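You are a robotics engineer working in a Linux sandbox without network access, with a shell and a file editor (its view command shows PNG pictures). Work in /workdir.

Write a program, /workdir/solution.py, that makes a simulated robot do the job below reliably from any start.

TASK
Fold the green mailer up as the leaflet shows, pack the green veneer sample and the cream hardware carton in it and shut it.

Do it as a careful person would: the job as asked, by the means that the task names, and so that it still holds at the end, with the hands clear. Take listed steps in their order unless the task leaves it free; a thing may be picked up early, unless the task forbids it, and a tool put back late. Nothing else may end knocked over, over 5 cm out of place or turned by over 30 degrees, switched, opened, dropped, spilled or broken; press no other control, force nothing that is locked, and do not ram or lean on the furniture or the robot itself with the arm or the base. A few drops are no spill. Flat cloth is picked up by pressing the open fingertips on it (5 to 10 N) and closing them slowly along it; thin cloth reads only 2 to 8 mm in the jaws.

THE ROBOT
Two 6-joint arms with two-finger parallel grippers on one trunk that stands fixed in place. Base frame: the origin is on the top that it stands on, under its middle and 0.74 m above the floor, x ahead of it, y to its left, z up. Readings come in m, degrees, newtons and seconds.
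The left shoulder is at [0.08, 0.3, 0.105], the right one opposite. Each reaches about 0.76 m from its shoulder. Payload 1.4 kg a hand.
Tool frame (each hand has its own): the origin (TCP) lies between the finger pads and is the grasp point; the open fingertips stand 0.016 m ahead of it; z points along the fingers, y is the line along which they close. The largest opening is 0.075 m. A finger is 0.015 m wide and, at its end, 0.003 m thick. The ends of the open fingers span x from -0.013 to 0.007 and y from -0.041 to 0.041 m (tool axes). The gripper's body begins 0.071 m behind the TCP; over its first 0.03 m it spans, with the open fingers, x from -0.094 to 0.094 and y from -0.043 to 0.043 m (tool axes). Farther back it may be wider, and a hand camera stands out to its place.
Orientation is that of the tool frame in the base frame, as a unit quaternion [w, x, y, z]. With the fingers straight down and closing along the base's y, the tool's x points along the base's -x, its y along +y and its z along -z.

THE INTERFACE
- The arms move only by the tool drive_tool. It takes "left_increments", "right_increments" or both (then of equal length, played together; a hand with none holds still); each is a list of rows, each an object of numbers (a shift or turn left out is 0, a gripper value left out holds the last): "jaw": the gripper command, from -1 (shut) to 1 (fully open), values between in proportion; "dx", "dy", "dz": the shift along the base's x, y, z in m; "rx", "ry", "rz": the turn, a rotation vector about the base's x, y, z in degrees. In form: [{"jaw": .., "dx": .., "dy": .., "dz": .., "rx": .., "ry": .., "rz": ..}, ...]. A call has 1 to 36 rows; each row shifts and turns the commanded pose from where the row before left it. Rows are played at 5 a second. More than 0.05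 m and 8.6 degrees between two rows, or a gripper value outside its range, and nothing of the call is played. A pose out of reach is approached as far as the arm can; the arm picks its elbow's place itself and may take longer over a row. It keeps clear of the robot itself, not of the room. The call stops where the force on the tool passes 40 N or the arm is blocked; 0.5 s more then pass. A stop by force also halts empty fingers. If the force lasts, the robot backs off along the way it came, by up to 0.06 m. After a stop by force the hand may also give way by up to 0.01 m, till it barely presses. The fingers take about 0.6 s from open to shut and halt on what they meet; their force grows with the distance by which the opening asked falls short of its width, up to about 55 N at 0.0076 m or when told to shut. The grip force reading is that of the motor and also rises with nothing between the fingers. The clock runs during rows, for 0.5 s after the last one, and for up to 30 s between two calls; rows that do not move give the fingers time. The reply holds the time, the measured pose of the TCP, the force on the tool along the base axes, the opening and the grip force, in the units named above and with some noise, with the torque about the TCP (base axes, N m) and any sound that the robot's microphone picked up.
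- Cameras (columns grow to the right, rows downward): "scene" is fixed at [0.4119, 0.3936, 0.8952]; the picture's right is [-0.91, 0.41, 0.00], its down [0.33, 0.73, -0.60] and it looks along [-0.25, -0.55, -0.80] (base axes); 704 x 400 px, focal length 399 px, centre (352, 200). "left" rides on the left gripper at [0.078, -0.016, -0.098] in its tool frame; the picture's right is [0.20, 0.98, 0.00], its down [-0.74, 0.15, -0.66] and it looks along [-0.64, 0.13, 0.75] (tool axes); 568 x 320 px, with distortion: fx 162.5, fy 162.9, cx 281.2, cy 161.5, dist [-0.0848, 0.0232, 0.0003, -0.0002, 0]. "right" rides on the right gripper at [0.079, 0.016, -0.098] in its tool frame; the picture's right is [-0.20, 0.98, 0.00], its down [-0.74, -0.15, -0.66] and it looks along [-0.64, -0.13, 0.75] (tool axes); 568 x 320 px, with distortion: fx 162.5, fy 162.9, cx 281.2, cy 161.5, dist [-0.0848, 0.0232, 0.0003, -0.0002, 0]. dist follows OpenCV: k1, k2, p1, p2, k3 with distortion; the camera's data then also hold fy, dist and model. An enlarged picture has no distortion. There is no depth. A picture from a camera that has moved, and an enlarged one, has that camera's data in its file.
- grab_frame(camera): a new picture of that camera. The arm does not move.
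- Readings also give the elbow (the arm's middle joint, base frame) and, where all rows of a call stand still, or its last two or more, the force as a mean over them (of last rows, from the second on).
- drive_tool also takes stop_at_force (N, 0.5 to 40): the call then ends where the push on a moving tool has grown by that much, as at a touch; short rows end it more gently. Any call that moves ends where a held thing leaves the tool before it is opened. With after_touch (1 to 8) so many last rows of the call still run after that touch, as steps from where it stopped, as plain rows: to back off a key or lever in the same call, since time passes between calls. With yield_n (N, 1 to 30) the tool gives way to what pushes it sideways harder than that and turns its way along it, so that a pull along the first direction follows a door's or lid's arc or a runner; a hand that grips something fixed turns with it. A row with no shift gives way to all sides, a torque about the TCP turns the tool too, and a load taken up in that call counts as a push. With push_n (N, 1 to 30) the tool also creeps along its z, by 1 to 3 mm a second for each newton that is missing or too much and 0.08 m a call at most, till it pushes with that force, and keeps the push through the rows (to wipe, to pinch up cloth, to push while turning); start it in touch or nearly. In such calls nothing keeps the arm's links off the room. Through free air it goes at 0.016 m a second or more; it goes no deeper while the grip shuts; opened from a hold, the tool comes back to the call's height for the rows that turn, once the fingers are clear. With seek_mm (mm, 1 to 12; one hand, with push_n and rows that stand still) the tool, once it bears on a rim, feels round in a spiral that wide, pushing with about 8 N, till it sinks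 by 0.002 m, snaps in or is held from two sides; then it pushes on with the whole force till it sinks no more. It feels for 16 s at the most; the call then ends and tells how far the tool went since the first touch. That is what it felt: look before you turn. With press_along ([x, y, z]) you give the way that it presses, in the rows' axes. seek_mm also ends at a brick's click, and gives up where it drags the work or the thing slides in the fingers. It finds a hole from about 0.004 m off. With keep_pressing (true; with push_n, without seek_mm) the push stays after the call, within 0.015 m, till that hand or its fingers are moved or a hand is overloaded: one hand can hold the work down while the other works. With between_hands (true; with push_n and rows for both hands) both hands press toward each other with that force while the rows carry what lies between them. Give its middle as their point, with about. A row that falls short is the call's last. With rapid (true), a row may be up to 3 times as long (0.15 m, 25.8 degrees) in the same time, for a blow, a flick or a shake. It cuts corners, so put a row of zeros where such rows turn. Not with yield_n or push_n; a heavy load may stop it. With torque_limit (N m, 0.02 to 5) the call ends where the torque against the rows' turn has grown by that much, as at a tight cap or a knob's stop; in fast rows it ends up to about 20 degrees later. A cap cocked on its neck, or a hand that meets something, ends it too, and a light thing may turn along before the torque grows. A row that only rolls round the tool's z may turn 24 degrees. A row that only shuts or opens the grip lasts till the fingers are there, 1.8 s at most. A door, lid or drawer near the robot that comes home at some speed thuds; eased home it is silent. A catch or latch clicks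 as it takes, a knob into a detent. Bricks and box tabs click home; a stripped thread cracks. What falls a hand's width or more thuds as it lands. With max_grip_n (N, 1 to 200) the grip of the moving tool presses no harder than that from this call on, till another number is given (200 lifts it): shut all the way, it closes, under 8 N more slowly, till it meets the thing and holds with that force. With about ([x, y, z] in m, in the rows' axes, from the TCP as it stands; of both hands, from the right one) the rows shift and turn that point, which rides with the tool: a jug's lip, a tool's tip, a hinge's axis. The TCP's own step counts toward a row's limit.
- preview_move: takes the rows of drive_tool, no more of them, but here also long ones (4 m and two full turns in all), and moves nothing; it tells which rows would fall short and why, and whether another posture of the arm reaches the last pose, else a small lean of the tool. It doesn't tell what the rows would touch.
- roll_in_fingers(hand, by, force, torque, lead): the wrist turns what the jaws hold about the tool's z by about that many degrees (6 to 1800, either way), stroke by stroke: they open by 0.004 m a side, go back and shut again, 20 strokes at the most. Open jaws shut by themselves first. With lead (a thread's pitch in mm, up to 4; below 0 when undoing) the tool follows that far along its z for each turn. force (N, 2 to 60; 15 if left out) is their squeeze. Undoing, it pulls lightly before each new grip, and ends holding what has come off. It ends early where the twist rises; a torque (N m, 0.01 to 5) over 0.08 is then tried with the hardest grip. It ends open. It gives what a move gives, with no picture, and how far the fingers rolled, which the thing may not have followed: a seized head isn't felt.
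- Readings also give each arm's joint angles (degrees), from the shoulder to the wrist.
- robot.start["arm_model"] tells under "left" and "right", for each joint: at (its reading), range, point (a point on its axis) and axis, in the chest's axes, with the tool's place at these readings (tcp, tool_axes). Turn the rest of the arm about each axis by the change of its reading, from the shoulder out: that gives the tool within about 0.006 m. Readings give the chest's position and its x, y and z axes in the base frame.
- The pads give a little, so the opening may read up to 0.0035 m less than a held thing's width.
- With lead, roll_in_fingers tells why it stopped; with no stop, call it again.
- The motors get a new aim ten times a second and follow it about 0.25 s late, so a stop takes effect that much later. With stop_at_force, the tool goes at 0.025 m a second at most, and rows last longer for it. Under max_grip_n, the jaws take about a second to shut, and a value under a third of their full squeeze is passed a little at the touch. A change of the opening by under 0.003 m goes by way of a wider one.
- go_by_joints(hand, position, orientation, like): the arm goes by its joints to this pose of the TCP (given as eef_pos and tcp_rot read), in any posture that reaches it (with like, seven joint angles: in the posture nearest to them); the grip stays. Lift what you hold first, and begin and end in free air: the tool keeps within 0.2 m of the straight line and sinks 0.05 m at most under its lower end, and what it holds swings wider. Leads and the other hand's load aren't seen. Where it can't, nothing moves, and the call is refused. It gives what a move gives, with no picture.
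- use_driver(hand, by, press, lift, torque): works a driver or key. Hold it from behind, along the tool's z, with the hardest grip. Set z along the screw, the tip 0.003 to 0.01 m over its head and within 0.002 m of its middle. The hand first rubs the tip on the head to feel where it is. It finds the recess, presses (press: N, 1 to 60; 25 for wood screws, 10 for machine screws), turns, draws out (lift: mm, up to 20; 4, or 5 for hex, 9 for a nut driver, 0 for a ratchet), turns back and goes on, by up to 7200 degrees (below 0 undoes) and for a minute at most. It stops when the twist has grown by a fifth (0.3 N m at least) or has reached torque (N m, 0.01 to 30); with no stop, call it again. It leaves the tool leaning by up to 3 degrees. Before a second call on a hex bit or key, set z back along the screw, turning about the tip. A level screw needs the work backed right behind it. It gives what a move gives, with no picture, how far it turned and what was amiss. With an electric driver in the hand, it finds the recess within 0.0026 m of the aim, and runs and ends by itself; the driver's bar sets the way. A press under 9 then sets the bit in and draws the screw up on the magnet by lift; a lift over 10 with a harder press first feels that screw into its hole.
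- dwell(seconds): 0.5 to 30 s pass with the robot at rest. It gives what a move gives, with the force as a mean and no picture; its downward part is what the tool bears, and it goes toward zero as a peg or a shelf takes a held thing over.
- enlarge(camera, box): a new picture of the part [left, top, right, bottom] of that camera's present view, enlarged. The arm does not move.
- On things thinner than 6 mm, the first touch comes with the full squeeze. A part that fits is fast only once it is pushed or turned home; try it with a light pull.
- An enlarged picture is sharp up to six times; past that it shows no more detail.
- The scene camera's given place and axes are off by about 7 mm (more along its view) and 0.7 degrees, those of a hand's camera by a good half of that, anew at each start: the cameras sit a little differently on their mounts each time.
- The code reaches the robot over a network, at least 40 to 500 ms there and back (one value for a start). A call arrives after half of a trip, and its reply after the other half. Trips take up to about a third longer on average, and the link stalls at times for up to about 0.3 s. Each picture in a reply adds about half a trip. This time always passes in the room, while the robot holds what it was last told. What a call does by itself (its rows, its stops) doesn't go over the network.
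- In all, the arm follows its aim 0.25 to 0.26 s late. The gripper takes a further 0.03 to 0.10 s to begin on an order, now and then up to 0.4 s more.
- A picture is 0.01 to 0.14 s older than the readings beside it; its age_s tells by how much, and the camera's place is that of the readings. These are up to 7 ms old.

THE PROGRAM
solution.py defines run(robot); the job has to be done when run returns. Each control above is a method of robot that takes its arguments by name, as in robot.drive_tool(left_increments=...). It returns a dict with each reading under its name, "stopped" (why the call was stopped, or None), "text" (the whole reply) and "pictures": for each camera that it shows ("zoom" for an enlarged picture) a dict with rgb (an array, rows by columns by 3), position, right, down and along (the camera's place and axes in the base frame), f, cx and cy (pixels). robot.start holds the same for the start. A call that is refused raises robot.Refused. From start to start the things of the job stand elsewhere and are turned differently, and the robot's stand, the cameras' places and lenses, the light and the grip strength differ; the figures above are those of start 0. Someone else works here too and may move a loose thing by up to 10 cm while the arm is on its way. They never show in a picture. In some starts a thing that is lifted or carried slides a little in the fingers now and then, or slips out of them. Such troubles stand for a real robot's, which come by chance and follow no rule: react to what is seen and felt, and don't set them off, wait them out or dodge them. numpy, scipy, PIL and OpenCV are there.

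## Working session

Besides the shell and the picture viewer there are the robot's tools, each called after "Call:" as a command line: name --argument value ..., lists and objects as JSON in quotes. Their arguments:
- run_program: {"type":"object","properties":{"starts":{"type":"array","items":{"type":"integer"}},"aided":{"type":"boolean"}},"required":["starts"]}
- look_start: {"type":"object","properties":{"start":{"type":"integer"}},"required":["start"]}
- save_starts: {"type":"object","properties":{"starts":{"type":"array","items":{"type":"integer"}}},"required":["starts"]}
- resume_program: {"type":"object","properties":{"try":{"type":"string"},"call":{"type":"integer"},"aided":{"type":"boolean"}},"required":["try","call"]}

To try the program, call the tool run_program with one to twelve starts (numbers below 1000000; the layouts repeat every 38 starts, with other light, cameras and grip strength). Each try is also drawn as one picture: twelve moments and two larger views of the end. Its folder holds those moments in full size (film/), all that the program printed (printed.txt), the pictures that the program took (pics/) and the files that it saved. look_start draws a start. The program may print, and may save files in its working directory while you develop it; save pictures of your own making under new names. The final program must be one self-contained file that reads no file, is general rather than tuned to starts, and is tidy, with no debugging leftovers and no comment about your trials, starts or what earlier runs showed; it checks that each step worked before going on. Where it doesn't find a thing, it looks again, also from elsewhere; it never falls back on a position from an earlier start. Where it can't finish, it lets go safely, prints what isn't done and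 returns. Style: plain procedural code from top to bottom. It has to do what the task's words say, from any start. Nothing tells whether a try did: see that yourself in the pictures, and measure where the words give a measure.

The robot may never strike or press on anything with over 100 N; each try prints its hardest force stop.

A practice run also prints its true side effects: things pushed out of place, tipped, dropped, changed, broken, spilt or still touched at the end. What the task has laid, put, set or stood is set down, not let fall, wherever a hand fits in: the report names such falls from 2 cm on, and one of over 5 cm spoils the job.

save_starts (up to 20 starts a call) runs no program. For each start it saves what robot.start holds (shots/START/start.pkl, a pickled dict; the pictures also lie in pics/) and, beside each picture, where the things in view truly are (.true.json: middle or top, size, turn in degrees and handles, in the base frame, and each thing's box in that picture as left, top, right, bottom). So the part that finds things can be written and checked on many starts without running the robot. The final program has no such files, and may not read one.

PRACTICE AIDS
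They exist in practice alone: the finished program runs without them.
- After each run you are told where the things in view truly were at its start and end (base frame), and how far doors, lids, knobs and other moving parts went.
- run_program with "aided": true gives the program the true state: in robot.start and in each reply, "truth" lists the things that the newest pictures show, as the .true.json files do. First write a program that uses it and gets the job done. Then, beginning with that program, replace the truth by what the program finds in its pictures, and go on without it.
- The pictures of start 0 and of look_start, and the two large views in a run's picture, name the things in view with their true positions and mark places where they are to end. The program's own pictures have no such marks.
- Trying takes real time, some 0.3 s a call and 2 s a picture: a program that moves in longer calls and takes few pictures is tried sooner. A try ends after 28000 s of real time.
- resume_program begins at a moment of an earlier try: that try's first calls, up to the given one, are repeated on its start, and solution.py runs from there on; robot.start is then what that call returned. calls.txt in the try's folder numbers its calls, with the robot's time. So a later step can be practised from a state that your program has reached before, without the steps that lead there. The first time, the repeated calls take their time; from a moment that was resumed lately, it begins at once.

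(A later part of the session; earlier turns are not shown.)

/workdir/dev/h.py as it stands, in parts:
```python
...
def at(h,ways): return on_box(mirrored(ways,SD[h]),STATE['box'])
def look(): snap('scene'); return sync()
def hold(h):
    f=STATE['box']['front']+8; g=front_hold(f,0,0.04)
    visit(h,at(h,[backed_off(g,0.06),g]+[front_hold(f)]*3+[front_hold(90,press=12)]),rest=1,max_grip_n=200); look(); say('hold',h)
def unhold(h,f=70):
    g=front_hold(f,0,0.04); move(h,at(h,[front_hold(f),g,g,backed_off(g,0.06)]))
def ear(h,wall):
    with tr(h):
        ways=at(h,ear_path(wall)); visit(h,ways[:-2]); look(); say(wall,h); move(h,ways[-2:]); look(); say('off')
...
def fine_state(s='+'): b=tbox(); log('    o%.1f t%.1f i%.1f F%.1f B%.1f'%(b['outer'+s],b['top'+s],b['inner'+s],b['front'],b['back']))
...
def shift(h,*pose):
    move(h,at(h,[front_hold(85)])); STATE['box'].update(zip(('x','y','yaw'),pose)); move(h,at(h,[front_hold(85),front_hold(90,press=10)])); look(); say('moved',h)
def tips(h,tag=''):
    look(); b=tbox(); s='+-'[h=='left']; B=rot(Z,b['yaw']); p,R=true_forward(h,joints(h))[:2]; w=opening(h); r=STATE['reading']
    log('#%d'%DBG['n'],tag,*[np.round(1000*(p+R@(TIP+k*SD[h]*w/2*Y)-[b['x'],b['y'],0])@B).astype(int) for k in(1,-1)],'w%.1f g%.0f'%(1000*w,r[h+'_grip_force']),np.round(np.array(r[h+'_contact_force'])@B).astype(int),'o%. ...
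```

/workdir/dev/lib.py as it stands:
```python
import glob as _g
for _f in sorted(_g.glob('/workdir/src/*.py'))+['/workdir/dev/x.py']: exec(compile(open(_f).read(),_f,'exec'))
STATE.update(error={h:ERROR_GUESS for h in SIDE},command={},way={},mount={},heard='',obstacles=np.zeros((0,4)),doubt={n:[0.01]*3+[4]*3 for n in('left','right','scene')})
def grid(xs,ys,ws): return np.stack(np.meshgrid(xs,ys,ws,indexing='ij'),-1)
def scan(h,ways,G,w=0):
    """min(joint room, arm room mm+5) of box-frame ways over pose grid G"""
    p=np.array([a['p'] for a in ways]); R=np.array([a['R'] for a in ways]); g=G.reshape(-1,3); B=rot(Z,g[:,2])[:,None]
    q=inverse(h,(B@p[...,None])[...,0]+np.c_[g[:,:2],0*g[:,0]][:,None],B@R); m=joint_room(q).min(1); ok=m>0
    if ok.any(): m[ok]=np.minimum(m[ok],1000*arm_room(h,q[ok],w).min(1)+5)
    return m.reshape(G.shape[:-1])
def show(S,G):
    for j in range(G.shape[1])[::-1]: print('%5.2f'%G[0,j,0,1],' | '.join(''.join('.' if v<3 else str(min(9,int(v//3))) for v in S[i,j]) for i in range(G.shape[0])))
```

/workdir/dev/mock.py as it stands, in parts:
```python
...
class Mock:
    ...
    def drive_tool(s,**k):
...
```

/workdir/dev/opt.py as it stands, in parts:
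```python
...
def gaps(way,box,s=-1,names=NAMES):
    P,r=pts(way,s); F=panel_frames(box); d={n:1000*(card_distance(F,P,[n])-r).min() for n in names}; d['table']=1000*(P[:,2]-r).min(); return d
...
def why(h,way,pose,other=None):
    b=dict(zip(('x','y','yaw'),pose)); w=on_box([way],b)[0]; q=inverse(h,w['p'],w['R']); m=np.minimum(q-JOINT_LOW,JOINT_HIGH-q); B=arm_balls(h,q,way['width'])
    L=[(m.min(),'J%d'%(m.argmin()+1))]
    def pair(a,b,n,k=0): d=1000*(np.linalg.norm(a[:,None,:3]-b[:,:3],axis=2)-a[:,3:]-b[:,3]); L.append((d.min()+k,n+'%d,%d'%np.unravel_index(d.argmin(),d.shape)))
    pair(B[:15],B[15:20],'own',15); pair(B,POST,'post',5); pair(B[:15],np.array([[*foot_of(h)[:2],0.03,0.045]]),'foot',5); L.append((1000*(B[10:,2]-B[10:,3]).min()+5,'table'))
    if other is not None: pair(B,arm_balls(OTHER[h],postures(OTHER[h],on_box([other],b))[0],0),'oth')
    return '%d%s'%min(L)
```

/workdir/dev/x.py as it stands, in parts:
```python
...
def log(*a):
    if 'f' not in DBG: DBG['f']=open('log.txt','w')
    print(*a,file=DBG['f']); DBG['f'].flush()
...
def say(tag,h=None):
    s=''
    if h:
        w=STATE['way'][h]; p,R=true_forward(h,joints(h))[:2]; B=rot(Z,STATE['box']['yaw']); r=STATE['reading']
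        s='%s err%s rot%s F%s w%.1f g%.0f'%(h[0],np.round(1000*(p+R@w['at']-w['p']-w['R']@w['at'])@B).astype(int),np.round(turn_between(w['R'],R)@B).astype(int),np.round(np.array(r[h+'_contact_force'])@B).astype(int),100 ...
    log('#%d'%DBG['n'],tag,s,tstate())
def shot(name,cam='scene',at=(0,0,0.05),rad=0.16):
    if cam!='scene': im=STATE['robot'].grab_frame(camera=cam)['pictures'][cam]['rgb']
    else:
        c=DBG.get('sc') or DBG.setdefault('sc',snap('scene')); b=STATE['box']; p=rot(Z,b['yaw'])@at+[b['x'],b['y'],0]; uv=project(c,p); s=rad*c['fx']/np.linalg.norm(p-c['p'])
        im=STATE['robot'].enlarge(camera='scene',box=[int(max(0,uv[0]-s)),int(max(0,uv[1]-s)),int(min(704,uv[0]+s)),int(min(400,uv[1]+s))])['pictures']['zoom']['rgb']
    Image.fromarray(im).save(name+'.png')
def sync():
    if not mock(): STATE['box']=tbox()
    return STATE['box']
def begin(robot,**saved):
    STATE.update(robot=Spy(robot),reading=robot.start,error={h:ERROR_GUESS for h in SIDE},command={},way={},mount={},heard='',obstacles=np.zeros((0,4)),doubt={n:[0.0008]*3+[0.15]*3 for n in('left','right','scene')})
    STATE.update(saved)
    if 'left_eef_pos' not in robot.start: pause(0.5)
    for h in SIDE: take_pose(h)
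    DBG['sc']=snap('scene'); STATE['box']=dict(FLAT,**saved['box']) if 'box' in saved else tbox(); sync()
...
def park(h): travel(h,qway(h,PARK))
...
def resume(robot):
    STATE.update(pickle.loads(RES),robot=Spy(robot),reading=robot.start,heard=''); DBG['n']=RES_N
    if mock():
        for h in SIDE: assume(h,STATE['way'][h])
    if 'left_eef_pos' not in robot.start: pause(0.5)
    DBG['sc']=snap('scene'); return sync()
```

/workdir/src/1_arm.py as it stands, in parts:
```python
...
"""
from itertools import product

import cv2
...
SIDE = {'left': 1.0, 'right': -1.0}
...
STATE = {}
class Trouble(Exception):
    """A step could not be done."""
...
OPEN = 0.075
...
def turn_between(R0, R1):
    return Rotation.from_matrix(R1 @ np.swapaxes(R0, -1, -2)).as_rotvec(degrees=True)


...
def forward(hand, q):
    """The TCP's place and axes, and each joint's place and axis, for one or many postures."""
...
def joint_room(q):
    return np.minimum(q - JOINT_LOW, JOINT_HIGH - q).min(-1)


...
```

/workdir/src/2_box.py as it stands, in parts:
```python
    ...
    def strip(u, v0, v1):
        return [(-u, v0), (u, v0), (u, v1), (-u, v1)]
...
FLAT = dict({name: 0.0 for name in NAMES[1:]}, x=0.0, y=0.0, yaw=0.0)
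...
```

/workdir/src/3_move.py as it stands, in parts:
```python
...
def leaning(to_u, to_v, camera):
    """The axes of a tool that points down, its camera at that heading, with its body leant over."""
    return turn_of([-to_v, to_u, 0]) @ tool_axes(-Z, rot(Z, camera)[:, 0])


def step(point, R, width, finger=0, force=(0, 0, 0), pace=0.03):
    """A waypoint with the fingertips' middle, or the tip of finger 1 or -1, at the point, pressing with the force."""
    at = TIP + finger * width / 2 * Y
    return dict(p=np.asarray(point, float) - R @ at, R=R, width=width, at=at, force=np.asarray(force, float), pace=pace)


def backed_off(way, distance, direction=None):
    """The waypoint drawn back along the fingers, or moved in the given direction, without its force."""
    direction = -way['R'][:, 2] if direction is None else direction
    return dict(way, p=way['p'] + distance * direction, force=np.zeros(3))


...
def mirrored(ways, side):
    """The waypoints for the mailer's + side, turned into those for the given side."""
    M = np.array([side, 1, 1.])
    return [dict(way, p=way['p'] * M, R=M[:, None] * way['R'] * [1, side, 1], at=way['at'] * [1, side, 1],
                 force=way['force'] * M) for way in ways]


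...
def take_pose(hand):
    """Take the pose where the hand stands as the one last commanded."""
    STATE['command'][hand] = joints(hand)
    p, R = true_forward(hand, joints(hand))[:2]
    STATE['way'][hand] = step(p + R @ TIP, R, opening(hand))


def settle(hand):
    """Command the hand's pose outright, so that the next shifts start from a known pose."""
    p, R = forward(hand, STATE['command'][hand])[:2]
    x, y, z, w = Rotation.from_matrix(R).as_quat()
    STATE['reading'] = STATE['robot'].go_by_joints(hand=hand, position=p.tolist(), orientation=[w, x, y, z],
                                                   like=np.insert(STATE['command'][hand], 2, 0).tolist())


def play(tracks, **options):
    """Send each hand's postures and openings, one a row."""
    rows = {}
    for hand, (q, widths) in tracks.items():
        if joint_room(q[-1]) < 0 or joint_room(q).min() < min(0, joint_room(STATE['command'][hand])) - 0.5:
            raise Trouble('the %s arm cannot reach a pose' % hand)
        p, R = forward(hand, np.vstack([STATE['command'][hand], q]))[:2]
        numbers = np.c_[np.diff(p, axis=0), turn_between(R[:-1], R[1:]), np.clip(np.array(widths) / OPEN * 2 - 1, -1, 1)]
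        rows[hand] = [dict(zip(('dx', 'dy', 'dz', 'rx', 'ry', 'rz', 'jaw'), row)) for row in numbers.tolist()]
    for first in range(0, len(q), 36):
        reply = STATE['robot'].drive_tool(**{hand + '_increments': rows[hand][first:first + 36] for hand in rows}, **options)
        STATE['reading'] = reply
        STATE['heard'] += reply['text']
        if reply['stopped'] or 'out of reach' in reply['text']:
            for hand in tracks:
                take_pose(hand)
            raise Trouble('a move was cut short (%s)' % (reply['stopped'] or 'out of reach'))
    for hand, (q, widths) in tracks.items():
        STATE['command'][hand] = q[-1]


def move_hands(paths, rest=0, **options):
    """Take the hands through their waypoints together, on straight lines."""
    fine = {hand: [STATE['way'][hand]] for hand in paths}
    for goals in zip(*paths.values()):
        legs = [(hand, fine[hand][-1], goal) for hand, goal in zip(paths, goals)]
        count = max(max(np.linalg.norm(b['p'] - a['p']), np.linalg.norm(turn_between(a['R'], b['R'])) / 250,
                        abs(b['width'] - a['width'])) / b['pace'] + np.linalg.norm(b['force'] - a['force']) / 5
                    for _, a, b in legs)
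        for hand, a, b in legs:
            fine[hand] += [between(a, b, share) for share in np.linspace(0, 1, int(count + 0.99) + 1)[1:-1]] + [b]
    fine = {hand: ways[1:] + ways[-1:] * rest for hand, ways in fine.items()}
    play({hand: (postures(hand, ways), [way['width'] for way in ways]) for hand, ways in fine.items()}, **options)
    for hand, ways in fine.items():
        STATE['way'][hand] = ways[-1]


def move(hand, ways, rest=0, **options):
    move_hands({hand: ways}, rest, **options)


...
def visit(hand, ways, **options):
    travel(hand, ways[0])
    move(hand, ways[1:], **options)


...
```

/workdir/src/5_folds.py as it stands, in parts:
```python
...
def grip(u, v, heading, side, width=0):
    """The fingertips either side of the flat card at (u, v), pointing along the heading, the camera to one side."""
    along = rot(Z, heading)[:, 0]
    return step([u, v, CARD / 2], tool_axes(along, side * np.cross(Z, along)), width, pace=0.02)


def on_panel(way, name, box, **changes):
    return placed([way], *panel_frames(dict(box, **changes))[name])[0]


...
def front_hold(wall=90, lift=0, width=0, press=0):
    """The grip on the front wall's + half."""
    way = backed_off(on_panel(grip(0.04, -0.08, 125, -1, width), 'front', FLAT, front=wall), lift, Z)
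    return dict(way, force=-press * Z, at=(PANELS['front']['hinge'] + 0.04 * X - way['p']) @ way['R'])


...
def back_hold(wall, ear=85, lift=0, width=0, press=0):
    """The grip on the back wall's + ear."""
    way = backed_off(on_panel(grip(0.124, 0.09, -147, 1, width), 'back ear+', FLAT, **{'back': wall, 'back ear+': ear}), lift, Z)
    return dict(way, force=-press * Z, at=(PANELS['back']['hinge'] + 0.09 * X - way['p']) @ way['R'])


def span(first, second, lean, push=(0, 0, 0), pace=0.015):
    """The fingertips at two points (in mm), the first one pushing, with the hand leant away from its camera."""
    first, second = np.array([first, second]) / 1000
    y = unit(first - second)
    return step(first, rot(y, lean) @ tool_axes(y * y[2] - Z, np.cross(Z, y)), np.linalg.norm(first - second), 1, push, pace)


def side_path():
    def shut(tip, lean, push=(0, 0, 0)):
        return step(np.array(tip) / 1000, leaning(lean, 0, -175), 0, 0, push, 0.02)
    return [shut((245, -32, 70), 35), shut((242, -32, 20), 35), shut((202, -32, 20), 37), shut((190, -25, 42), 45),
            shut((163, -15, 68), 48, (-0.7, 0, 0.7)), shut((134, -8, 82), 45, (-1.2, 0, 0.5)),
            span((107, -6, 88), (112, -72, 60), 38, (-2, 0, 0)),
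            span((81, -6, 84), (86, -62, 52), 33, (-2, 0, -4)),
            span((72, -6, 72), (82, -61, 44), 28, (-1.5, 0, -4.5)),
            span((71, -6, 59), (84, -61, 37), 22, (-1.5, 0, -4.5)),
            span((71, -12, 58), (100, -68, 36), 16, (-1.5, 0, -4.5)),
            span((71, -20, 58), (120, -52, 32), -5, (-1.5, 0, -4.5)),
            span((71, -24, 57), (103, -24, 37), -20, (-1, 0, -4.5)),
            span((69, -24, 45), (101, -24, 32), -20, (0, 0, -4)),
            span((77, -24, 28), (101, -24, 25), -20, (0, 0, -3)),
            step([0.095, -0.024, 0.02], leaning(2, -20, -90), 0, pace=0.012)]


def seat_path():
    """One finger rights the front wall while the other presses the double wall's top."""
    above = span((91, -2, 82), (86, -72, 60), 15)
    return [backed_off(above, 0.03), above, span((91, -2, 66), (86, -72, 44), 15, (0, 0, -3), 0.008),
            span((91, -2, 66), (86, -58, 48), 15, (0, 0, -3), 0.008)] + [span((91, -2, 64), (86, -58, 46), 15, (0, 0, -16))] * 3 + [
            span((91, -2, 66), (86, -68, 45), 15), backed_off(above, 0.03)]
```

```bash
cd /workdir
python3 - <<'E'
s=open('src/5_folds.py').read()
i=s.index("            span((77, -24, 28)")
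s=s[:i]+'''            span((71, -18, 28), (102, -18, 22), -18, (0, 0, -3)),
            span((72, -12, 14), (102, -12, 11), -15, (0, 0, -3)),
            span((72, -12, 14), (101, -12, 11), -15),
            step([0.095, -0.012, 0.011], leaning(2, -15, -90), 0, pace=0.012)]


def both_ears_path():
    """The open fingers push both + ears in, so that the side flap can spring up behind them."""
    return [step(np.array([u, 0, z]) / 1000, leaning(lean, 0, 180), 0.048, 0, -push * X, 0.02) for u, z, lean, push in (
        (135, 95, 20, 0), (134, 36, 20, 0), (104, 34, 8, 1), (100, 34, 5, 1), (100, 34, 5, 1), (100, 34, 5, 1), (108, 36, 8, 0), (112, 100, 15, 0))]
'''
open('src/5_folds.py','w').write(s)
E
cat > tmp/o3.py <<'E'
exec(open('/workdir/dev/opt.py').read())
P=side_path(); H=mirrored([front_hold(90)],-1)[0]
for pose in [(.255,.005,-74),(.25,0,-85)]:
    print(pose,[why('right',w,pose,H) for w in P]); print([why('right',w,pose,H) for w in both_ears_path()])
b=dict(FLAT,front=90,back=85,**{'front ear+':88,'back ear+':88,'outer+':38,'wing+':26})
for w in both_ears_path(): print({k:int(v) for k,v in gaps(w,b).items() if v<8})
print(why('right',front_hold(90),(.255,.005,-74),mirrored([back_hold(89)],-1)[0]))
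E
python3 tmp/o3.py
```

```text
(0.255, 0.005, -74) ['15J4', '26J4', '31J4', '26J4', '24J4', '27J4', '30J3', '24J3', '28J3', '29J6', '40J3', '39J3', '36J3', '40J3', '45table', '45table', '45table', '45table']
['22J4', '27J6', '13J6', '11J6', '11J6', '11J6', '14J6', '19J6']
(0.25, 0, -85) ['17J4', '31J4', '32J3', '32J4', '32J4', '35J4', '19J3', '9J6', '12J6', '12J6', '27J6', '33J3', '28J3', '34J3', '41J3', '41oth26,26', '41oth26,26', '37oth26,26']
['15J6', '15J6', '0J6', '-1J6', '-1J6', '-1J6', '1J6', '6J6']
{}
{'outer+': 0, 'top+': 0, 'inner+': -1}
{'inner+': 5, 'front ear+': -1, 'back ear+': -1, 'wing+': -1}
{'front ear+': 0, 'back ear+': -1, 'wing+': 0}
{'front ear+': 0, 'back ear+': -1, 'wing+': 0}
{'front ear+': 0, 'back ear+': -1, 'wing+': 0}
{'front ear+': 1, 'back ear+': 1, 'wing+': 0}
{'wing+': 4}
14oth9,26
```

```bash
cd /workdir && sed -i 's/leaning(lean, 0, 180), 0.048/leaning(lean, -10, -178), 0.048/' src/5_folds.py && cat > dev/x4.py <<'E'
def snapin(h):
    try: move(h,at(h,side_path()[-2:]),rest=3)
    except Trouble: settle(h)
    tips(h,'shut'); g=dict(STATE['way'][h],width=0.03); move(h,[g,g,backed_off(g,0.08)]); tips(h,'off')
def main(robot):
    resume(robot); h='right'; snapin(h)
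    hold('right'); fine_state()
    g=back_hold(86,width=0.02); move('left',at('left',[g,g,backed_off(g,0.06)])); sync(); park('left'); look(); fine_state()
    shift('right',.255,-.005,-104); h='left'; ways=at(h,both_ears_path()); visit(h,ways[:-2]); look(); say('ears',h); move(h,ways[-2:]); look(); say('off')
    ways=at(h,side_path()); visit(h,[ways[0]]+ways[3:7]); look(); say('up',h); move(h,ways[7:10]); tips(h); move(h,ways[10:-2]); tips(h); snapin(h)
    unhold('right',88); park('left'); park('right'); shot('b',rad=.16); fine_state(); fine_state('-'); say('end')
E
./rs 39 190; ./mo 26 dev/res.py dev/h.py dev/x4.py
```

```text
mock: sim 53 s, 22 calls, cpu 0.8 s
```

Call:
resume_program --try "039_start26" --call 190 --aided true

```text
start 26: the program ran to its end; ended at 470 s after 34 calls; force stops 0; side effects: none; picture: runs/040_start26/film.png
truly, at the start (base frame, m): green mailer middle [0.246, -0.018, 0.002], turned 49.0 degrees; green veneer sample middle [0.312, -0.277, 0.008], turned -155.0 degrees; green mailer inside top [0.243, -0.016, 0.003], turned 49.0 degrees; cream hardware carton middle [0.254, 0.339, 0.009], turned 5.0 degrees; green mailer right inner wall middle [0.373, 0.131, 0.002], turned to 0.0 degrees (shut 90.0, open 0.0); green mailer right wall top middle [0.352, 0.105, 0.002], turned to 0.0 degrees (shut 90.0, open 0.0); green mailer left front ear middle [0.233, -0.165, 0.002], turned to -0.0 degrees (shut 90.0, open 0.0); green mailer right back ear middle [0.259, 0.128, 0.002], turned to 0.0 degrees (shut 90.0, open 0.0); green mailer right outer wall middle [0.33, 0.08, 0.002], turned to -0.0 degrees (shut 90.0, open 0.0); green mailer front wall middle [0.312, -0.075, 0.002], turned to 0.0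 degrees (shut 90.0, open 0.0); green mailer right lid wing middle [0.186, 0.177, 0.002], turned to 0.0 degrees (shut 90.0, open 0.0); green mailer right front ear middle [0.389, 0.017, 0.002], turned to -0.0 degrees (shut 90.0, open 0.0); green mailer left outer wall middle [0.162, -0.116, 0.002], turned to -0.0 degrees (shut 90.0, open 0.0); green mailer left wall top middle [0.14, -0.142, 0.002], turned to 0.0 degrees (shut 90.0, open 0.0); green mailer left inner wall middle [0.118, -0.167, 0.002], turned to 0.0 degrees (shut 90.0, open 0.0); green mailer back wall middle [0.18, 0.038, 0.002], turned to -0.0 degrees (shut 90.0, open 0.0)
truly, at the end (base frame, m): green mailer middle [0.257, -0.006, 0.002], turned -104.0 degrees; green veneer sample middle [0.312, -0.277, 0.008], turned -155.0 degrees; green mailer inside top [0.261, -0.007, 0.003], turned -104.0 degrees; cream hardware carton middle [0.254, 0.339, 0.009], turned 5.0 degrees; green mailer right lid wing middle [0.302, -0.129, 0.117], turned to -0.5 degrees (shut 90.0, open 0.0); green mailer left inner wall middle [0.303, 0.181, 0.031], turned to 0.8 degrees (shut 90.0, open 0.0); green mailer left wall top middle [0.295, 0.15, 0.02], turned to 0.6 degrees (shut 90.0, open 0.0); green mailer left lid wing middle [0.344, 0.083, 0.118], turned to 25.7 degrees (shut 90.0, open 0.0); green mailer right wall top middle [0.234, -0.098, 0.063], turned to 75.0 degrees (shut 90.0, open 0.0); green mailer left front ear middle [0.245, 0.106, 0.033], turned to 63.5 degrees (shut 90.0, open 0.0); green mailer right back ear middle [0.269, -0.106, 0.034], turned to 89.6 degrees (shut 90.0, open 0.0); green mailer left outer wall middle [0.287, 0.118, 0.01], turned to 16.8 degrees (shut 90.0, open 0.0); green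 mailer right outer wall middle [0.233, -0.101, 0.032], turned to 89.7 degrees (shut 90.0, open 0.0); green mailer left back ear middle [0.321, 0.09, 0.033], turned to 58.0 degrees (shut 90.0, open 0.0); green mailer right inner wall middle [0.235, -0.094, 0.034], turned to 104.1 degrees (shut 90.0, open 0.0); green mailer tuck flap middle [0.341, -0.026, 0.197], turned to -1.0 degrees (shut 90.0, open 0.0)
truly, parts that move: green mailer right inner wall turns from 90 (shut) to 0 (open) degrees: 0 at the start, 0 to 108.9 on the way, 104.1 at the end; green mailer right wall top turns from 90 (shut) to 0 (open) degrees: 0 at the start, 0 to 91.6 on the way, 75 at the end; green mailer left front ear turns from 90 (shut) to 0 (open) degrees: -0 at the start, -0 to 90.7 on the way, 63.5 at the end; green mailer right back ear turns from 90 (shut) to 0 (open) degrees: 0 at the start, 0 to 89.6 on the way, 89.6 at the end; green mailer right outer wall turns from 90 (shut) to 0 (open) degrees: -0 at the start, -0 to 90.4 on the way, 89.7 at the end; green mailer front wall turns from 90 (shut) to 0 (open) degrees: 0 at the start, 0 to 89.6 on the way, 82.4 at the end; green mailer right lid wing turns from 90 (shut) to 0 (open) degrees: 0 at the start, -0.5 to 0 on the way, -0.5 at the end; green mailer right front ear turns from 90 (shut) to 0 (open) degrees: -0 at the start, -0 to 90 on the way, 89.7 at the end
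```

```bash
cd /workdir && ./lg
```

```text
== 040_start26
#193 shut [91 -20 11] [100 -20 10] w8.7 g61 [-2 1 2] o90 t71 i109 F82 B88
#195 off [82 -37 85] [112 -37 84] w29.6 g0 [-1 1 0] o90 t71 i108 F82 B88
#198 hold r err[1 0 -2] rot[0 -1 1] F[-1 1 12] w2.0 g60 M262,8,-71 F=90 B=88 o+=90 t+=75 i+=104 fe+=90 be+=89 o-=6 fe-=58 be-=83 w-=26
 o89.7 t74.8 i104.3 F89.6 B88.3
 o89.7 t74.9 i104.2 F89.6 B82.6
#204 moved r err[3 1 -2] rot[1 -1 1] F[-1 -2 10] w2.0 g60 M256,-5,-103 B=83 be-=58
#207 ears l err[-1 -1 0] rot[0 0 0] F[-1 0 0] w47.9 g0 M256,-5,-103 o-=17 fe-=91 be-=92
#209 off M256,-5,-103 fe-=77 be-=58
#212 up l err[4 -1 5] rot[0 -2 -1] F[-1 0 0] w72.1 g0 M256,-5,-103 
#214 [-79 -19 43] [-93 -75 25] w60.2 g0 [-1 0 0] o16 t1 i1 F89 B83
#216 [-82 -21 9] [-112 -21 7] w29.8 g1 [-1 0 2] o5 t1 i1 F89 B83
#218 shut [-95 -20 10] [-98 -20 9] w2.4 g59 [3 -1 0] o17 t1 i1 F89 B83
#220 off [-83 -35 87] [-113 -36 86] w30.4 g0 [1 0 -1] o14 t1 i1 F89 B83
 o89.7 t75.0 i104.1 F82.4 B82.6
 o16.8 t0.6 i0.8 F82.4 B82.6
#224 end M257,-6,-104 F=82 L=-2 fe-=64
```

```bash
cd /workdir
python3 - <<'E'
s=open('src/5_folds.py').read()
i=s.index("def both_ears_path")
s=s[:i]+'''def seat_path():
    """One finger rights the front wall while the other presses the double wall's top."""
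    above = span((91, -2, 82), (86, -72, 60), 15)
    return [backed_off(above, 0.03), above, span((91, -2, 66), (86, -72, 44), 15, (0, 0, -3), 0.008),
            span((91, -2, 66), (86, -58, 48), 15, (0, 0, -3), 0.008)] + [span((91, -2, 64), (86, -58, 46), 15, (0, 0, -16))] * 3 + [
            span((91, -2, 66), (86, -68, 45), 15), backed_off(above, 0.03)]
'''
open('src/5_folds.py','w').write(s)
E
cat > dev/x4.py <<'E'
def main(robot):
    resume(robot); h='right'
    ways=at(h,seat_path()); move(h,ways[:4]); tips(h,'on'); move(h,ways[4:7]); tips(h,'pressed'); shot('a',at=(.08,0,.04),rad=.08); shot('c','right')
    move(h,at(h,[span((91, -2, 64), (86, -58, 46), 15, (0, 0, -26))]),rest=2); tips(h,'hard'); log(STATE['reading']['text'][-200:]); move(h,ways[7:]); tips(h,'off')
    g=back_hold(86,width=0.02); move('left',at('left',[g,g,backed_off(g,0.06)])); tips(h,'free')
E
./rs 40 195; ./mo 26 dev/res.py dev/h.py dev/x4.py
```

```text
mock: sim 15 s, 7 calls, cpu 0.3 s
```

Call:
resume_program --try "040_start26" --call 195 --aided true

```text
start 26: the program ran to its end; ended at 429 s after 13 calls; force stops 0; side effects: none; picture: runs/041_start26/film.png
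truly, at the start (base frame, m): green mailer middle [0.246, -0.018, 0.002], turned 49.0 degrees; green veneer sample middle [0.312, -0.277, 0.008], turned -155.0 degrees; green mailer inside top [0.243, -0.016, 0.003], turned 49.0 degrees; cream hardware carton middle [0.254, 0.339, 0.009], turned 5.0 degrees; green mailer right inner wall middle [0.373, 0.131, 0.002], turned to 0.0 degrees (shut 90.0, open 0.0); green mailer right wall top middle [0.352, 0.105, 0.002], turned to 0.0 degrees (shut 90.0, open 0.0); green mailer left front ear middle [0.233, -0.165, 0.002], turned to -0.0 degrees (shut 90.0, open 0.0); green mailer right back ear middle [0.259, 0.128, 0.002], turned to 0.0 degrees (shut 90.0, open 0.0); green mailer right outer wall middle [0.33, 0.08, 0.002], turned to -0.0 degrees (shut 90.0, open 0.0); green mailer front wall middle [0.312, -0.075, 0.002], turned to 0.0 degrees (shut 90.0, open 0.0); green mailer right lid wing middle [0.186, 0.177, 0.002], turned to 0.0 degrees (shut 90.0, open 0.0); green mailer right front ear middle [0.389, 0.017, 0.002], turned to -0.0 degrees (shut 90.0, open 0.0); green mailer left outer wall middle [0.162, -0.116, 0.002], turned to -0.0 degrees (shut 90.0, open 0.0); green mailer left wall top middle [0.14, -0.142, 0.002], turned to 0.0 degrees (shut 90.0, open 0.0); green mailer left inner wall middle [0.118, -0.167, 0.002], turned to 0.0 degrees (shut 90.0, open 0.0); green mailer back wall middle [0.18, 0.038, 0.002], turned to -0.0 degrees (shut 90.0, open 0.0)
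truly, at the end (base frame, m): green mailer middle [0.266, 0.008, 0.002], turned -67.0 degrees; green veneer sample middle [0.312, -0.277, 0.008], turned -155.0 degrees; green mailer inside top [0.269, 0.01, 0.003], turned -67.0 degrees; cream hardware carton middle [0.254, 0.339, 0.009], turned 5.0 degrees; green mailer left front ear middle [0.188, 0.093, 0.033], turned to 58.4 degrees (shut 90.0, open 0.0); green mailer left back ear middle [0.256, 0.115, 0.031], turned to 72.5 degrees (shut 90.0, open 0.0); green mailer right wall top middle [0.303, -0.08, 0.063], turned to 79.8 degrees (shut 90.0, open 0.0); green mailer left outer wall middle [0.216, 0.126, 0.009], turned to 14.8 degrees (shut 90.0, open 0.0); green mailer right front ear middle [0.271, -0.093, 0.033], turned to 89.5 degrees (shut 90.0, open 0.0); green mailer left lid wing middle [0.271, 0.127, 0.118], turned to 26.1 degrees (shut 90.0, open 0.0); green mailer left wall top middle [0.203, 0.156, 0.018], turned to 0.8 degrees (shut 90.0, open 0.0); green mailer right inner wall middle [0.301, -0.076, 0.034], turned to 99.4 degrees (shut 90.0, open 0.0); green mailer right outer wall middle [0.304, -0.083, 0.032], turned to 89.6 degrees (shut 90.0, open 0.0); green mailer left inner wall middle [0.19, 0.185, 0.027], turned to 0.9 degrees (shut 90.0, open 0.0); green mailer front wall middle [0.211, -0.015, 0.032], turned to 84.1 degrees (shut 90.0, open 0.0); green mailer right back ear middle [0.332, -0.067, 0.031], turned to 89.5 degrees (shut 90.0, open 0.0)
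truly, parts that move: green mailer right inner wall turns from 90 (shut) to 0 (open) degrees: 0 at the start, 0 to 108.9 on the way, 99.4 at the end; green mailer right wall top turns from 90 (shut) to 0 (open) degrees: 0 at the start, 0 to 91.6 on the way, 79.8 at the end; green mailer left front ear turns from 90 (shut) to 0 (open) degrees: -0 at the start, -0 to 60 on the way, 58.4 at the end; green mailer right back ear turns from 90 (shut) to 0 (open) degrees: 0 at the start, 0 to 89.8 on the way, 89.5 at the end; green mailer right outer wall turns from 90 (shut) to 0 (open) degrees: -0 at the start, -0 to 90.3 on the way, 89.6 at the end; green mailer front wall turns from 90 (shut) to 0 (open) degrees: 0 at the start, 0 to 84.2 on the way, 84.1 at the end; green mailer right lid wing turns from 90 (shut) to 0 (open) degrees: 0 at the start, -0.5 to 0 on the way, -0.5 at the end; green mailer right front ear turns from 90 (shut) to 0 (open) degrees: -0 at the start, -0 to 90.3 on the way, 89.5 at the end
```

```bash
cd /workdir && ./lg
```

```text
== 041_start26
#198 on [95 -10 66] [90 -66 48] w59.3 g0 [3 -5 8] o90 t74 i105 F83 B88
#200 pressed [96 -15 58] [92 -72 42] w59.7 g2 [2 -2 18] o90 t79 i100 F83 B88
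 ! 203 heard: click, click
#204 hard [96 -17 55] [92 -75 40] w59.8 g3 [1 -4 30] o90 t80 i99 F83 B88
01, 0.359]
right joints allow a turn about the tool's z of: [10.0, -220.0]
chest position: [-0.0, 0.0, 0.105]
chest axes: [[1.0, 0.0, 0.0004], [0.0, 1.0, 0.0], [-0.0004, 0.0, 1.0]]
heard: click, click
#206 off [99 -16 106] [92 -86 84] w74.0 g0 [0 0 -1] o90 t80 i99 F83 B88
#208 free [96 -24 107] [86 -93 85] w74.0 g0 [0 0 0] o90 t80 i99 F84 B88
```

```bash
cd /workdir
python3 - <<'E'
s=open('src/5_folds.py').read()
i=s.index("def seat_path")
s=s[:i]+'''def seat_path():
    """The jaws right the front wall and slide down it, till a finger's side presses the + double wall home."""
    def astride(wall, height, width, press=0):
        way = on_panel(grip(0.038, -0.055 - height, 145, -1, width), 'front', FLAT, front=wall)
        return dict(way, force=-press * Z, at=([0.08, -0.05, 0.06] - way['p']) @ way['R'])
    return [backed_off(astride(86, 0.048, 0.03), 0.06), astride(86, 0.048, 0.03)] + [astride(86, 0.046, 0.004)] * 2 + [
        astride(95, 0.046, 0.004), astride(95, 0.044, 0.004, 5)] + [astride(95, 0.037, 0.004, 22)] * 3 + [
        astride(88, 0.042, 0.03), astride(88, 0.05, 0.03)]
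'''
open('src/5_folds.py','w').write(s)
E
cat > tmp/o3.py <<'E'
exec(open('/workdir/dev/opt.py').read())
H=mirrored([back_hold(89)],-1)[0]
for pose in [(.255,.005,-74),(.25,0,-85)]: print([why('right',w,pose,H) for w in seat_path()])
b=dict(FLAT,front=88,back=88,**{'front ear+':90,'back ear+':90,'outer+':90,'top+':72,'inner+':108})
for w in seat_path(): print({k:round(v) for k,v in gaps(w,b).items() if v<8})
E
python3 tmp/o3.py
cat > dev/x4.py <<'E'
def main(robot):
    resume(robot); h='right'
    ways=at(h,seat_path()); visit(h,ways[:5],rest=1); tips(h,'on'); move(h,ways[5:6],rest=1); tips(h,'5N'); move(h,ways[6:9]); tips(h,'pressed'); shot('a',at=(.08,0,.04),rad=.08)
    move(h,ways[9:]); tips(h,'off')
    g=back_hold(86,width=0.02); move('left',at('left',[g,g,backed_off(g,0.06)])); tips(h,'free'); say('')
E
./mo 26 dev/res.py dev/h.py dev/x4.py
```

```text
['34J5', '29table', '27table', '27table', '30table', '28table', '21table', '21table', '21table', '24table', '32table']
['27J3', '21J3', '21J3', '21J3', '27J3', '27J3', '20table', '20table', '20table', '22J3', '23J3']
{}
{'top+': 8, 'inner+': 8}
{'front': -1, 'top+': 5, 'inner+': 5}
{'front': -1, 'top+': 5, 'inner+': 5}
{'front': -1, 'top+': 4, 'inner+': 4}
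{'front': -1, 'outer+': 7, 'top+': 2, 'inner+': 2}
{'front': -1, 'outer+': 1, 'top+': -1, 'inner+': -1, 'front ear+': 3}
{'front': -1, 'outer+': 1, 'top+': -1, 'inner+': -1, 'front ear+': 3}
{'front': -1, 'outer+': 1, 'top+': -1, 'inner+': -1, 'front ear+': 3}
{'outer+': 7, 'top+': 3, 'inner+': 3}
{}
mock: sim 14 s, 8 calls, cpu 0.4 s
```

Call:
resume_program --try "040_start26" --call 195 --aided true

```text
start 26: the program ran to its end; ended at 419 s after 3 calls; force stops 0; side effects: sample box front is still touched; sample box left back ear is still touched; picture: runs/042_start26/film.png
truly, at the start (base frame, m): green mailer middle [0.246, -0.018, 0.002], turned 49.0 degrees; green veneer sample middle [0.312, -0.277, 0.008], turned -155.0 degrees; green mailer inside top [0.243, -0.016, 0.003], turned 49.0 degrees; cream hardware carton middle [0.254, 0.339, 0.009], turned 5.0 degrees; green mailer right inner wall middle [0.373, 0.131, 0.002], turned to 0.0 degrees (shut 90.0, open 0.0); green mailer right wall top middle [0.352, 0.105, 0.002], turned to 0.0 degrees (shut 90.0, open 0.0); green mailer left front ear middle [0.233, -0.165, 0.002], turned to -0.0 degrees (shut 90.0, open 0.0); green mailer right back ear middle [0.259, 0.128, 0.002], turned to 0.0 degrees (shut 90.0, open 0.0); green mailer right outer wall middle [0.33, 0.08, 0.002], turned to -0.0 degrees (shut 90.0, open 0.0); green mailer front wall middle [0.312, -0.075, 0.002], turned to 0.0 degrees (shut 90.0, open 0.0); green mailer right lid wing middle [0.186, 0.177, 0.002], turned to 0.0 degrees (shut 90.0, open 0.0); green mailer right front ear middle [0.389, 0.017, 0.002], turned to -0.0 degrees (shut 90.0, open 0.0); green mailer left outer wall middle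 [0.162, -0.116, 0.002], turned to -0.0 degrees (shut 90.0, open 0.0); green mailer left wall top middle [0.14, -0.142, 0.002], turned to 0.0 degrees (shut 90.0, open 0.0); green mailer left inner wall middle [0.118, -0.167, 0.002], turned to 0.0 degrees (shut 90.0, open 0.0); green mailer back wall middle [0.18, 0.038, 0.002], turned to -0.0 degrees (shut 90.0, open 0.0)
truly, at the end (base frame, m): green mailer middle [0.265, 0.009, 0.004], turned -71.0 degrees; green veneer sample middle [0.312, -0.277, 0.008], turned -155.0 degrees; green mailer inside top [0.268, 0.011, 0.006], turned -71.0 degrees; cream hardware carton middle [0.254, 0.339, 0.009], turned 5.0 degrees; green mailer left back ear middle [0.262, 0.112, 0.033], turned to 83.2 degrees (shut 90.0, open 0.0); green mailer left outer wall middle [0.222, 0.131, 0.007], turned to 4.3 degrees (shut 90.0, open 0.0); green mailer left front ear middle [0.196, 0.1, 0.034], turned to 57.8 degrees (shut 90.0, open 0.0); green mailer front wall middle [0.212, -0.009, 0.035], turned to 90.4 degrees (shut 90.0, open 0.0); green mailer right wall top middle [0.297, -0.08, 0.066], turned to 74.6 degrees (shut 90.0, open 0.0); green mailer left wall top middle [0.211, 0.163, 0.009], turned to 0.7 degrees (shut 90.0, open 0.0); green mailer right outer wall middle [0.297, -0.084, 0.035], turned to 89.7 degrees (shut 90.0, open 0.0); green mailer left lid wing middle [0.276, 0.127, 0.121], turned to 26.1 degrees (shut 90.0, open 0.0); green mailer left inner wall middle [0.2, 0.194, 0.013], turned to 0.9 degrees (shut 90.0, open 0.0); green mailer lid middle [0.321, 0.029, 0.12], turned to -1.2 degrees (shut 90.0, open 0.0); green mailer right lid wing middle [0.357, -0.074, 0.12], turned to -0.5 degrees (shut 90.0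, open 0.0); green mailer tuck flap middle [0.324, 0.03, 0.201], turned to -1.0 degrees (shut 90.0, open 0.0)
truly, parts that move: green mailer right inner wall turns from 90 (shut) to 0 (open) degrees: 0 at the start, 0 to 107.8 on the way, 104.5 at the end; green mailer right wall top turns from 90 (shut) to 0 (open) degrees: 0 at the start, 0 to 74.6 on the way, 74.6 at the end; green mailer left front ear turns from 90 (shut) to 0 (open) degrees: -0 at the start, -0 to 59.9 on the way, 57.8 at the end; green mailer right back ear turns from 90 (shut) to 0 (open) degrees: 0 at the start, 0 to 0 on the way, 0 at the end; green mailer right outer wall turns from 90 (shut) to 0 (open) degrees: -0 at the start, -0 to 89.8 on the way, 89.7 at the end; green mailer front wall turns from 90 (shut) to 0 (open) degrees: 0 at the start, 0 to 90.4 on the way, 90.4 at the end; green mailer right lid wing turns from 90 (shut) to 0 (open) degrees: 0 at the start, -0.5 to 0 on the way, -0.5 at the end; green mailer right front ear turns from 90 (shut) to 0 (open) degrees: -0 at the start, -0 to 89.5 on the way, 89.5 at the end
```

```bash
cd /workdir && ./lg
```

```text
== 042_start26
 ! 198 stopped in row 9 (right hand): the held thing left the tool; the commanded pose is now the measured one
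d, ways[1:], **options)
 File "solution.py", line 372, in move
 move_hands({hand: ways}, rest, **options)
 File "solution.py", line 366, in move_hands
 play({hand: (postures(hand, ways), [way['width'] for way in ways]) for hand, ways in fine.items()}, **options)
 File "solution.py", line 896, in play
 _play(tracks,**o)
 File "solution.py", line 350, in play
 raise Trouble('a move was cut short (%s)' % (reply['stopped'] or 'out of reach'))
<run_path>.Trouble: a move was cut short (stopped in row 9 (right hand): the held thing left the tool; the commanded pose is now the measure
```

```bash
cd /workdir && python3 - <<'E'
s=open('src/3_move.py').read()
i=s.index("def play("); j=s.index("def move_hands")
s=s[:i]+'''def rows_for(hand, q, widths):
    p, R = forward(hand, np.vstack([STATE['command'][hand], q]))[:2]
    numbers = np.c_[np.diff(p, axis=0), turn_between(R[:-1], R[1:]), np.clip(np.array(widths) / OPEN * 2 - 1, -1, 1)]
    return [dict(zip(('dx', 'dy', 'dz', 'rx', 'ry', 'rz', 'jaw'), row)) for row in numbers.tolist()]


def play(tracks, **options):
    """Send each hand's postures and openings, one a row. Card that gives way in the jaws does not end the move."""
    for hand, (q, widths) in tracks.items():
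        if joint_room(q[-1]) < 0 or joint_room(q).min() < min(0, joint_room(STATE['command'][hand])) - 0.5:
            raise Trouble('the %s arm cannot reach a pose' % hand)
    done, count = 0, len(q)
    while done < count:
        rows = {hand + '_increments': rows_for(hand, q[done:done + 36], widths[done:done + 36]) for hand, (q, widths) in tracks.items()}
        reply = STATE['reading'] = STATE['robot'].drive_tool(**rows, **options)
        STATE['clicks'] += reply['text'].count('click')
        gave_way = re.search(r'row (\\d+).*held thing left', reply['stopped'] or '')
        if reply['stopped'] and not gave_way or 'out of reach' in reply['text']:
            for hand in tracks:
                take_pose(hand)
            raise Trouble('a move was cut short (%s)' % (reply['stopped'] or 'out of reach'))
        done = min(count, done + (int(gave_way[1]) if gave_way else 36))
        for hand, (q, widths) in tracks.items():
            STATE['command'][hand] = q[done - 1]
            if gave_way:
                settle(hand)


'''+s[j:]
open('src/3_move.py','w').write(s)
s=open('src/1_arm.py').read().replace("from itertools import product\n","import re\nfrom itertools import product\n"); open('src/1_arm.py','w').write(s)
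s=open('dev/x.py').read().replace("heard=''","clicks=0"); open('dev/x.py','w').write(s)
E
./mo 26 dev/res.py dev/h.py dev/x4.py
```

```text
mock: sim 14 s, 8 calls, cpu 0.4 s
```

Call:
resume_program --try "040_start26" --call 195 --aided true

```text
start 26: the program ran to its end; ended at 429 s after 14 calls; force stops 0; side effects: none; picture: runs/043_start26/film.png
truly, at the start (base frame, m): green mailer middle [0.246, -0.018, 0.002], turned 49.0 degrees; green veneer sample middle [0.312, -0.277, 0.008], turned -155.0 degrees; green mailer inside top [0.243, -0.016, 0.003], turned 49.0 degrees; cream hardware carton middle [0.254, 0.339, 0.009], turned 5.0 degrees; green mailer right inner wall middle [0.373, 0.131, 0.002], turned to 0.0 degrees (shut 90.0, open 0.0); green mailer right wall top middle [0.352, 0.105, 0.002], turned to 0.0 degrees (shut 90.0, open 0.0); green mailer left front ear middle [0.233, -0.165, 0.002], turned to -0.0 degrees (shut 90.0, open 0.0); green mailer right back ear middle [0.259, 0.128, 0.002], turned to 0.0 degrees (shut 90.0, open 0.0); green mailer right outer wall middle [0.33, 0.08, 0.002], turned to -0.0 degrees (shut 90.0, open 0.0); green mailer front wall middle [0.312, -0.075, 0.002], turned to 0.0 degrees (shut 90.0, open 0.0); green mailer right lid wing middle [0.186, 0.177, 0.002], turned to 0.0 degrees (shut 90.0, open 0.0); green mailer right front ear middle [0.389, 0.017, 0.002], turned to -0.0 degrees (shut 90.0, open 0.0); green mailer left outer wall middle [0.162, -0.116, 0.002], turned to -0.0 degrees (shut 90.0, open 0.0); green mailer left wall top middle [0.14, -0.142, 0.002], turned to 0.0 degrees (shut 90.0, open 0.0); green mailer left inner wall middle [0.118, -0.167, 0.002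], turned to 0.0 degrees (shut 90.0, open 0.0); green mailer back wall middle [0.18, 0.038, 0.002], turned to -0.0 degrees (shut 90.0, open 0.0)
truly, at the end (base frame, m): green mailer middle [0.28, -0.011, 0.002], turned -70.0 degrees; green veneer sample middle [0.312, -0.277, 0.008], turned -155.0 degrees; green mailer inside top [0.284, -0.009, 0.003], turned -70.0 degrees; cream hardware carton middle [0.254, 0.339, 0.009], turned 5.0 degrees; green mailer front wall middle [0.226, -0.03, 0.032], turned to 88.5 degrees (shut 90.0, open 0.0); green mailer left lid wing middle [0.291, 0.108, 0.118], turned to 26.1 degrees (shut 90.0, open 0.0); green mailer right front ear middle [0.282, -0.111, 0.031], turned to 89.5 degrees (shut 90.0, open 0.0); green mailer left front ear middle [0.209, 0.079, 0.031], turned to 57.6 degrees (shut 90.0, open 0.0); green mailer left back ear middle [0.277, 0.103, 0.031], turned to 58.1 degrees (shut 90.0, open 0.0); green mailer right inner wall middle [0.311, -0.096, 0.032], turned to 85.6 degrees (shut 90.0, open 0.0); green mailer right wall top middle [0.313, -0.1, 0.062], turned to 93.8 degrees (shut 90.0, open 0.0); green mailer right outer wall middle [0.314, -0.103, 0.032], turned to 89.5 degrees (shut 90.0, open 0.0); green mailer left outer wall middle [0.236, 0.11, 0.005], turned to 7.4 degrees (shut 90.0, open 0.0); green mailer left wall top middle [0.224, 0.142, 0.01], turned to 0.8 degrees (shut 90.0, open 0.0); green mailer right back ear middle [0.343, -0.089, 0.031], turned to 89.5 degrees (shut 90.0, open 0.0); green mailer lid middle [0.337, 0.01, 0.117], turned to -0.9 degrees (shut 90.0, open 0.0)
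truly, parts that move: green mailer right inner wall turns from 90 (shut) to 0 (open) degrees: 0 at the start, 0 to 107.8 on the way, 85.6 at the end; green mailer right wall top turns from 90 (shut) to 0 (open) degrees: 0 at the start, 0 to 94.9 on the way, 93.8 at the end; green mailer left front ear turns from 90 (shut) to 0 (open) degrees: -0 at the start, -0 to 59.9 on the way, 57.6 at the end; green mailer right back ear turns from 90 (shut) to 0 (open) degrees: 0 at the start, 0 to 89.5 on the way, 89.5 at the end; green mailer right outer wall turns from 90 (shut) to 0 (open) degrees: -0 at the start, -0 to 89.8 on the way, 89.5 at the end; green mailer front wall turns from 90 (shut) to 0 (open) degrees: 0 at the start, 0 to 91.2 on the way, 88.5 at the end; green mailer right lid wing turns from 90 (shut) to 0 (open) degrees: 0 at the start, -0.5 to 0 on the way, -0.5 at the end; green mailer right front ear turns from 90 (shut) to 0 (open) degrees: -0 at the start, -0 to 89.5 on the way, 89.5 at the end
```

```bash
cd /workdir && ./lg
```

```text
== 043_start26
#199 on [37 -59 47] [38 -54 46] w4.6 g5 [1 -1 0] o90 t75 i104 F89 B89
#201 5N [38 -60 45] [38 -55 45] w4.4 g6 [1 -1 5] o90 t75 i104 F89 B88
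 ! 202 heard: click, click | stopped in row 6 (right hand): the held thing left the tool; the commanded pose is now the measured one
#204 pressed [39 -61 29] [39 -57 29] w3.9 g2 [-1 -2 21] o90 t95 i86 F91 B88
#207 off [24 -85 48] [27 -55 49] w30.1 g0 [1 1 -1] o90 t94 i86 F89 B88
#209 free [12 -86 48] [13 -56 49] w30.1 g0 [-1 1 -1] o90 t94 i86 F88 B88
#209 M280,-11,-70 F=88 B=88 o+=90 t+=94 i+=86 fe+=90 be+=90 o-=7 fe-=58 be-=58 w-=26
```

```bash
cd /workdir
python3 - <<'E'
s=open('src/3_move.py').read()
s=s.replace('''            STATE['command'][hand] = q[done - 1]
            if gave_way:
                settle(hand)
''','''            STATE['command'][hand] = q[done - 1]
        if gave_way:
            for hand in SIDE:
                settle(hand)
''')
open('src/3_move.py','w').write(s)
E
cat > tmp/o3.py <<'E'
exec(open('/workdir/dev/opt.py').read())
for F in (54,65,75,90):
  for o in (45,58):
    b=dict(FLAT,front=F,back=F,**{'front ear+':75,'back ear+':85,'outer+':o}); N=['outer+','inner+']
    print(F,o,[round(min(gaps(w,b,-1,N).values())) for w in (front_hold(F),front_hold(F,0,.04),backed_off(front_hold(F,0,.04),.03),back_hold(F),back_hold(F,70,0,.03),backed_off(back_hold(F,70,0,.03),.05))])
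E
python3 tmp/o3.py
```

```text
54 45 [14, 2, 22, 25, 6, 27]
54 58 [14, 2, 22, 13, -1, 8]
65 45 [16, 8, 30, 23, 4, 24]
65 58 [16, 8, 30, 9, -1, 4]
75 45 [18, 12, 29, 20, 3, 18]
75 58 [18, 12, 36, 3, -1, -1]
90 45 [3, 3, 4, 10, -1, 7]
90 58 [12, 12, 13, 0, -1, -1]
```

```bash
cd /workdir && cat > tmp/o3.py <<'E'
exec(open('/workdir/dev/opt.py').read())
P=side_path()
for side in(1,-1):
  for hd in (60,75,90,105,120):
    W=mirrored([on_panel(grip(0.124,-0.088,hd,side),'front ear+',FLAT,**{'front':F,'front ear+':85}) for F in (54,89)],-1)
    print(side,hd,[why('left',w,pose,o) for pose in [(.255,.005,-74),(.255,0,-84)] for w,o in zip(W,(P[6],P[7]))])
E
python3 tmp/o3.py
```

```text
1 60 ['-47post26,2', '17post14,2', '-27post26,2', '34post14,2']
1 75 ['-18post14,1', '32J4', '4post14,1', '36J4']
1 90 ['-10post14,2', '30J4', '12post14,2', '30J4']
1 105 ['18post14,2', '26J4', '35J4', '23J4']
1 120 ['31J4', '20J4', '32J4', '14J4']
-1 60 ['-72post26,0', '15post26,4', '-74post26,1', '25post26,5']
-1 75 ['-63post26,2', '32J4', '-63post26,2', '22J6']
-1 90 ['-26post26,4', '25J6', '-18post26,5', '11J6']
-1 105 ['9post26,6', '14J6', '25post26,6', '0J6']
-1 120 ['31J4', '1J6', '19J6', '-11J6']
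```

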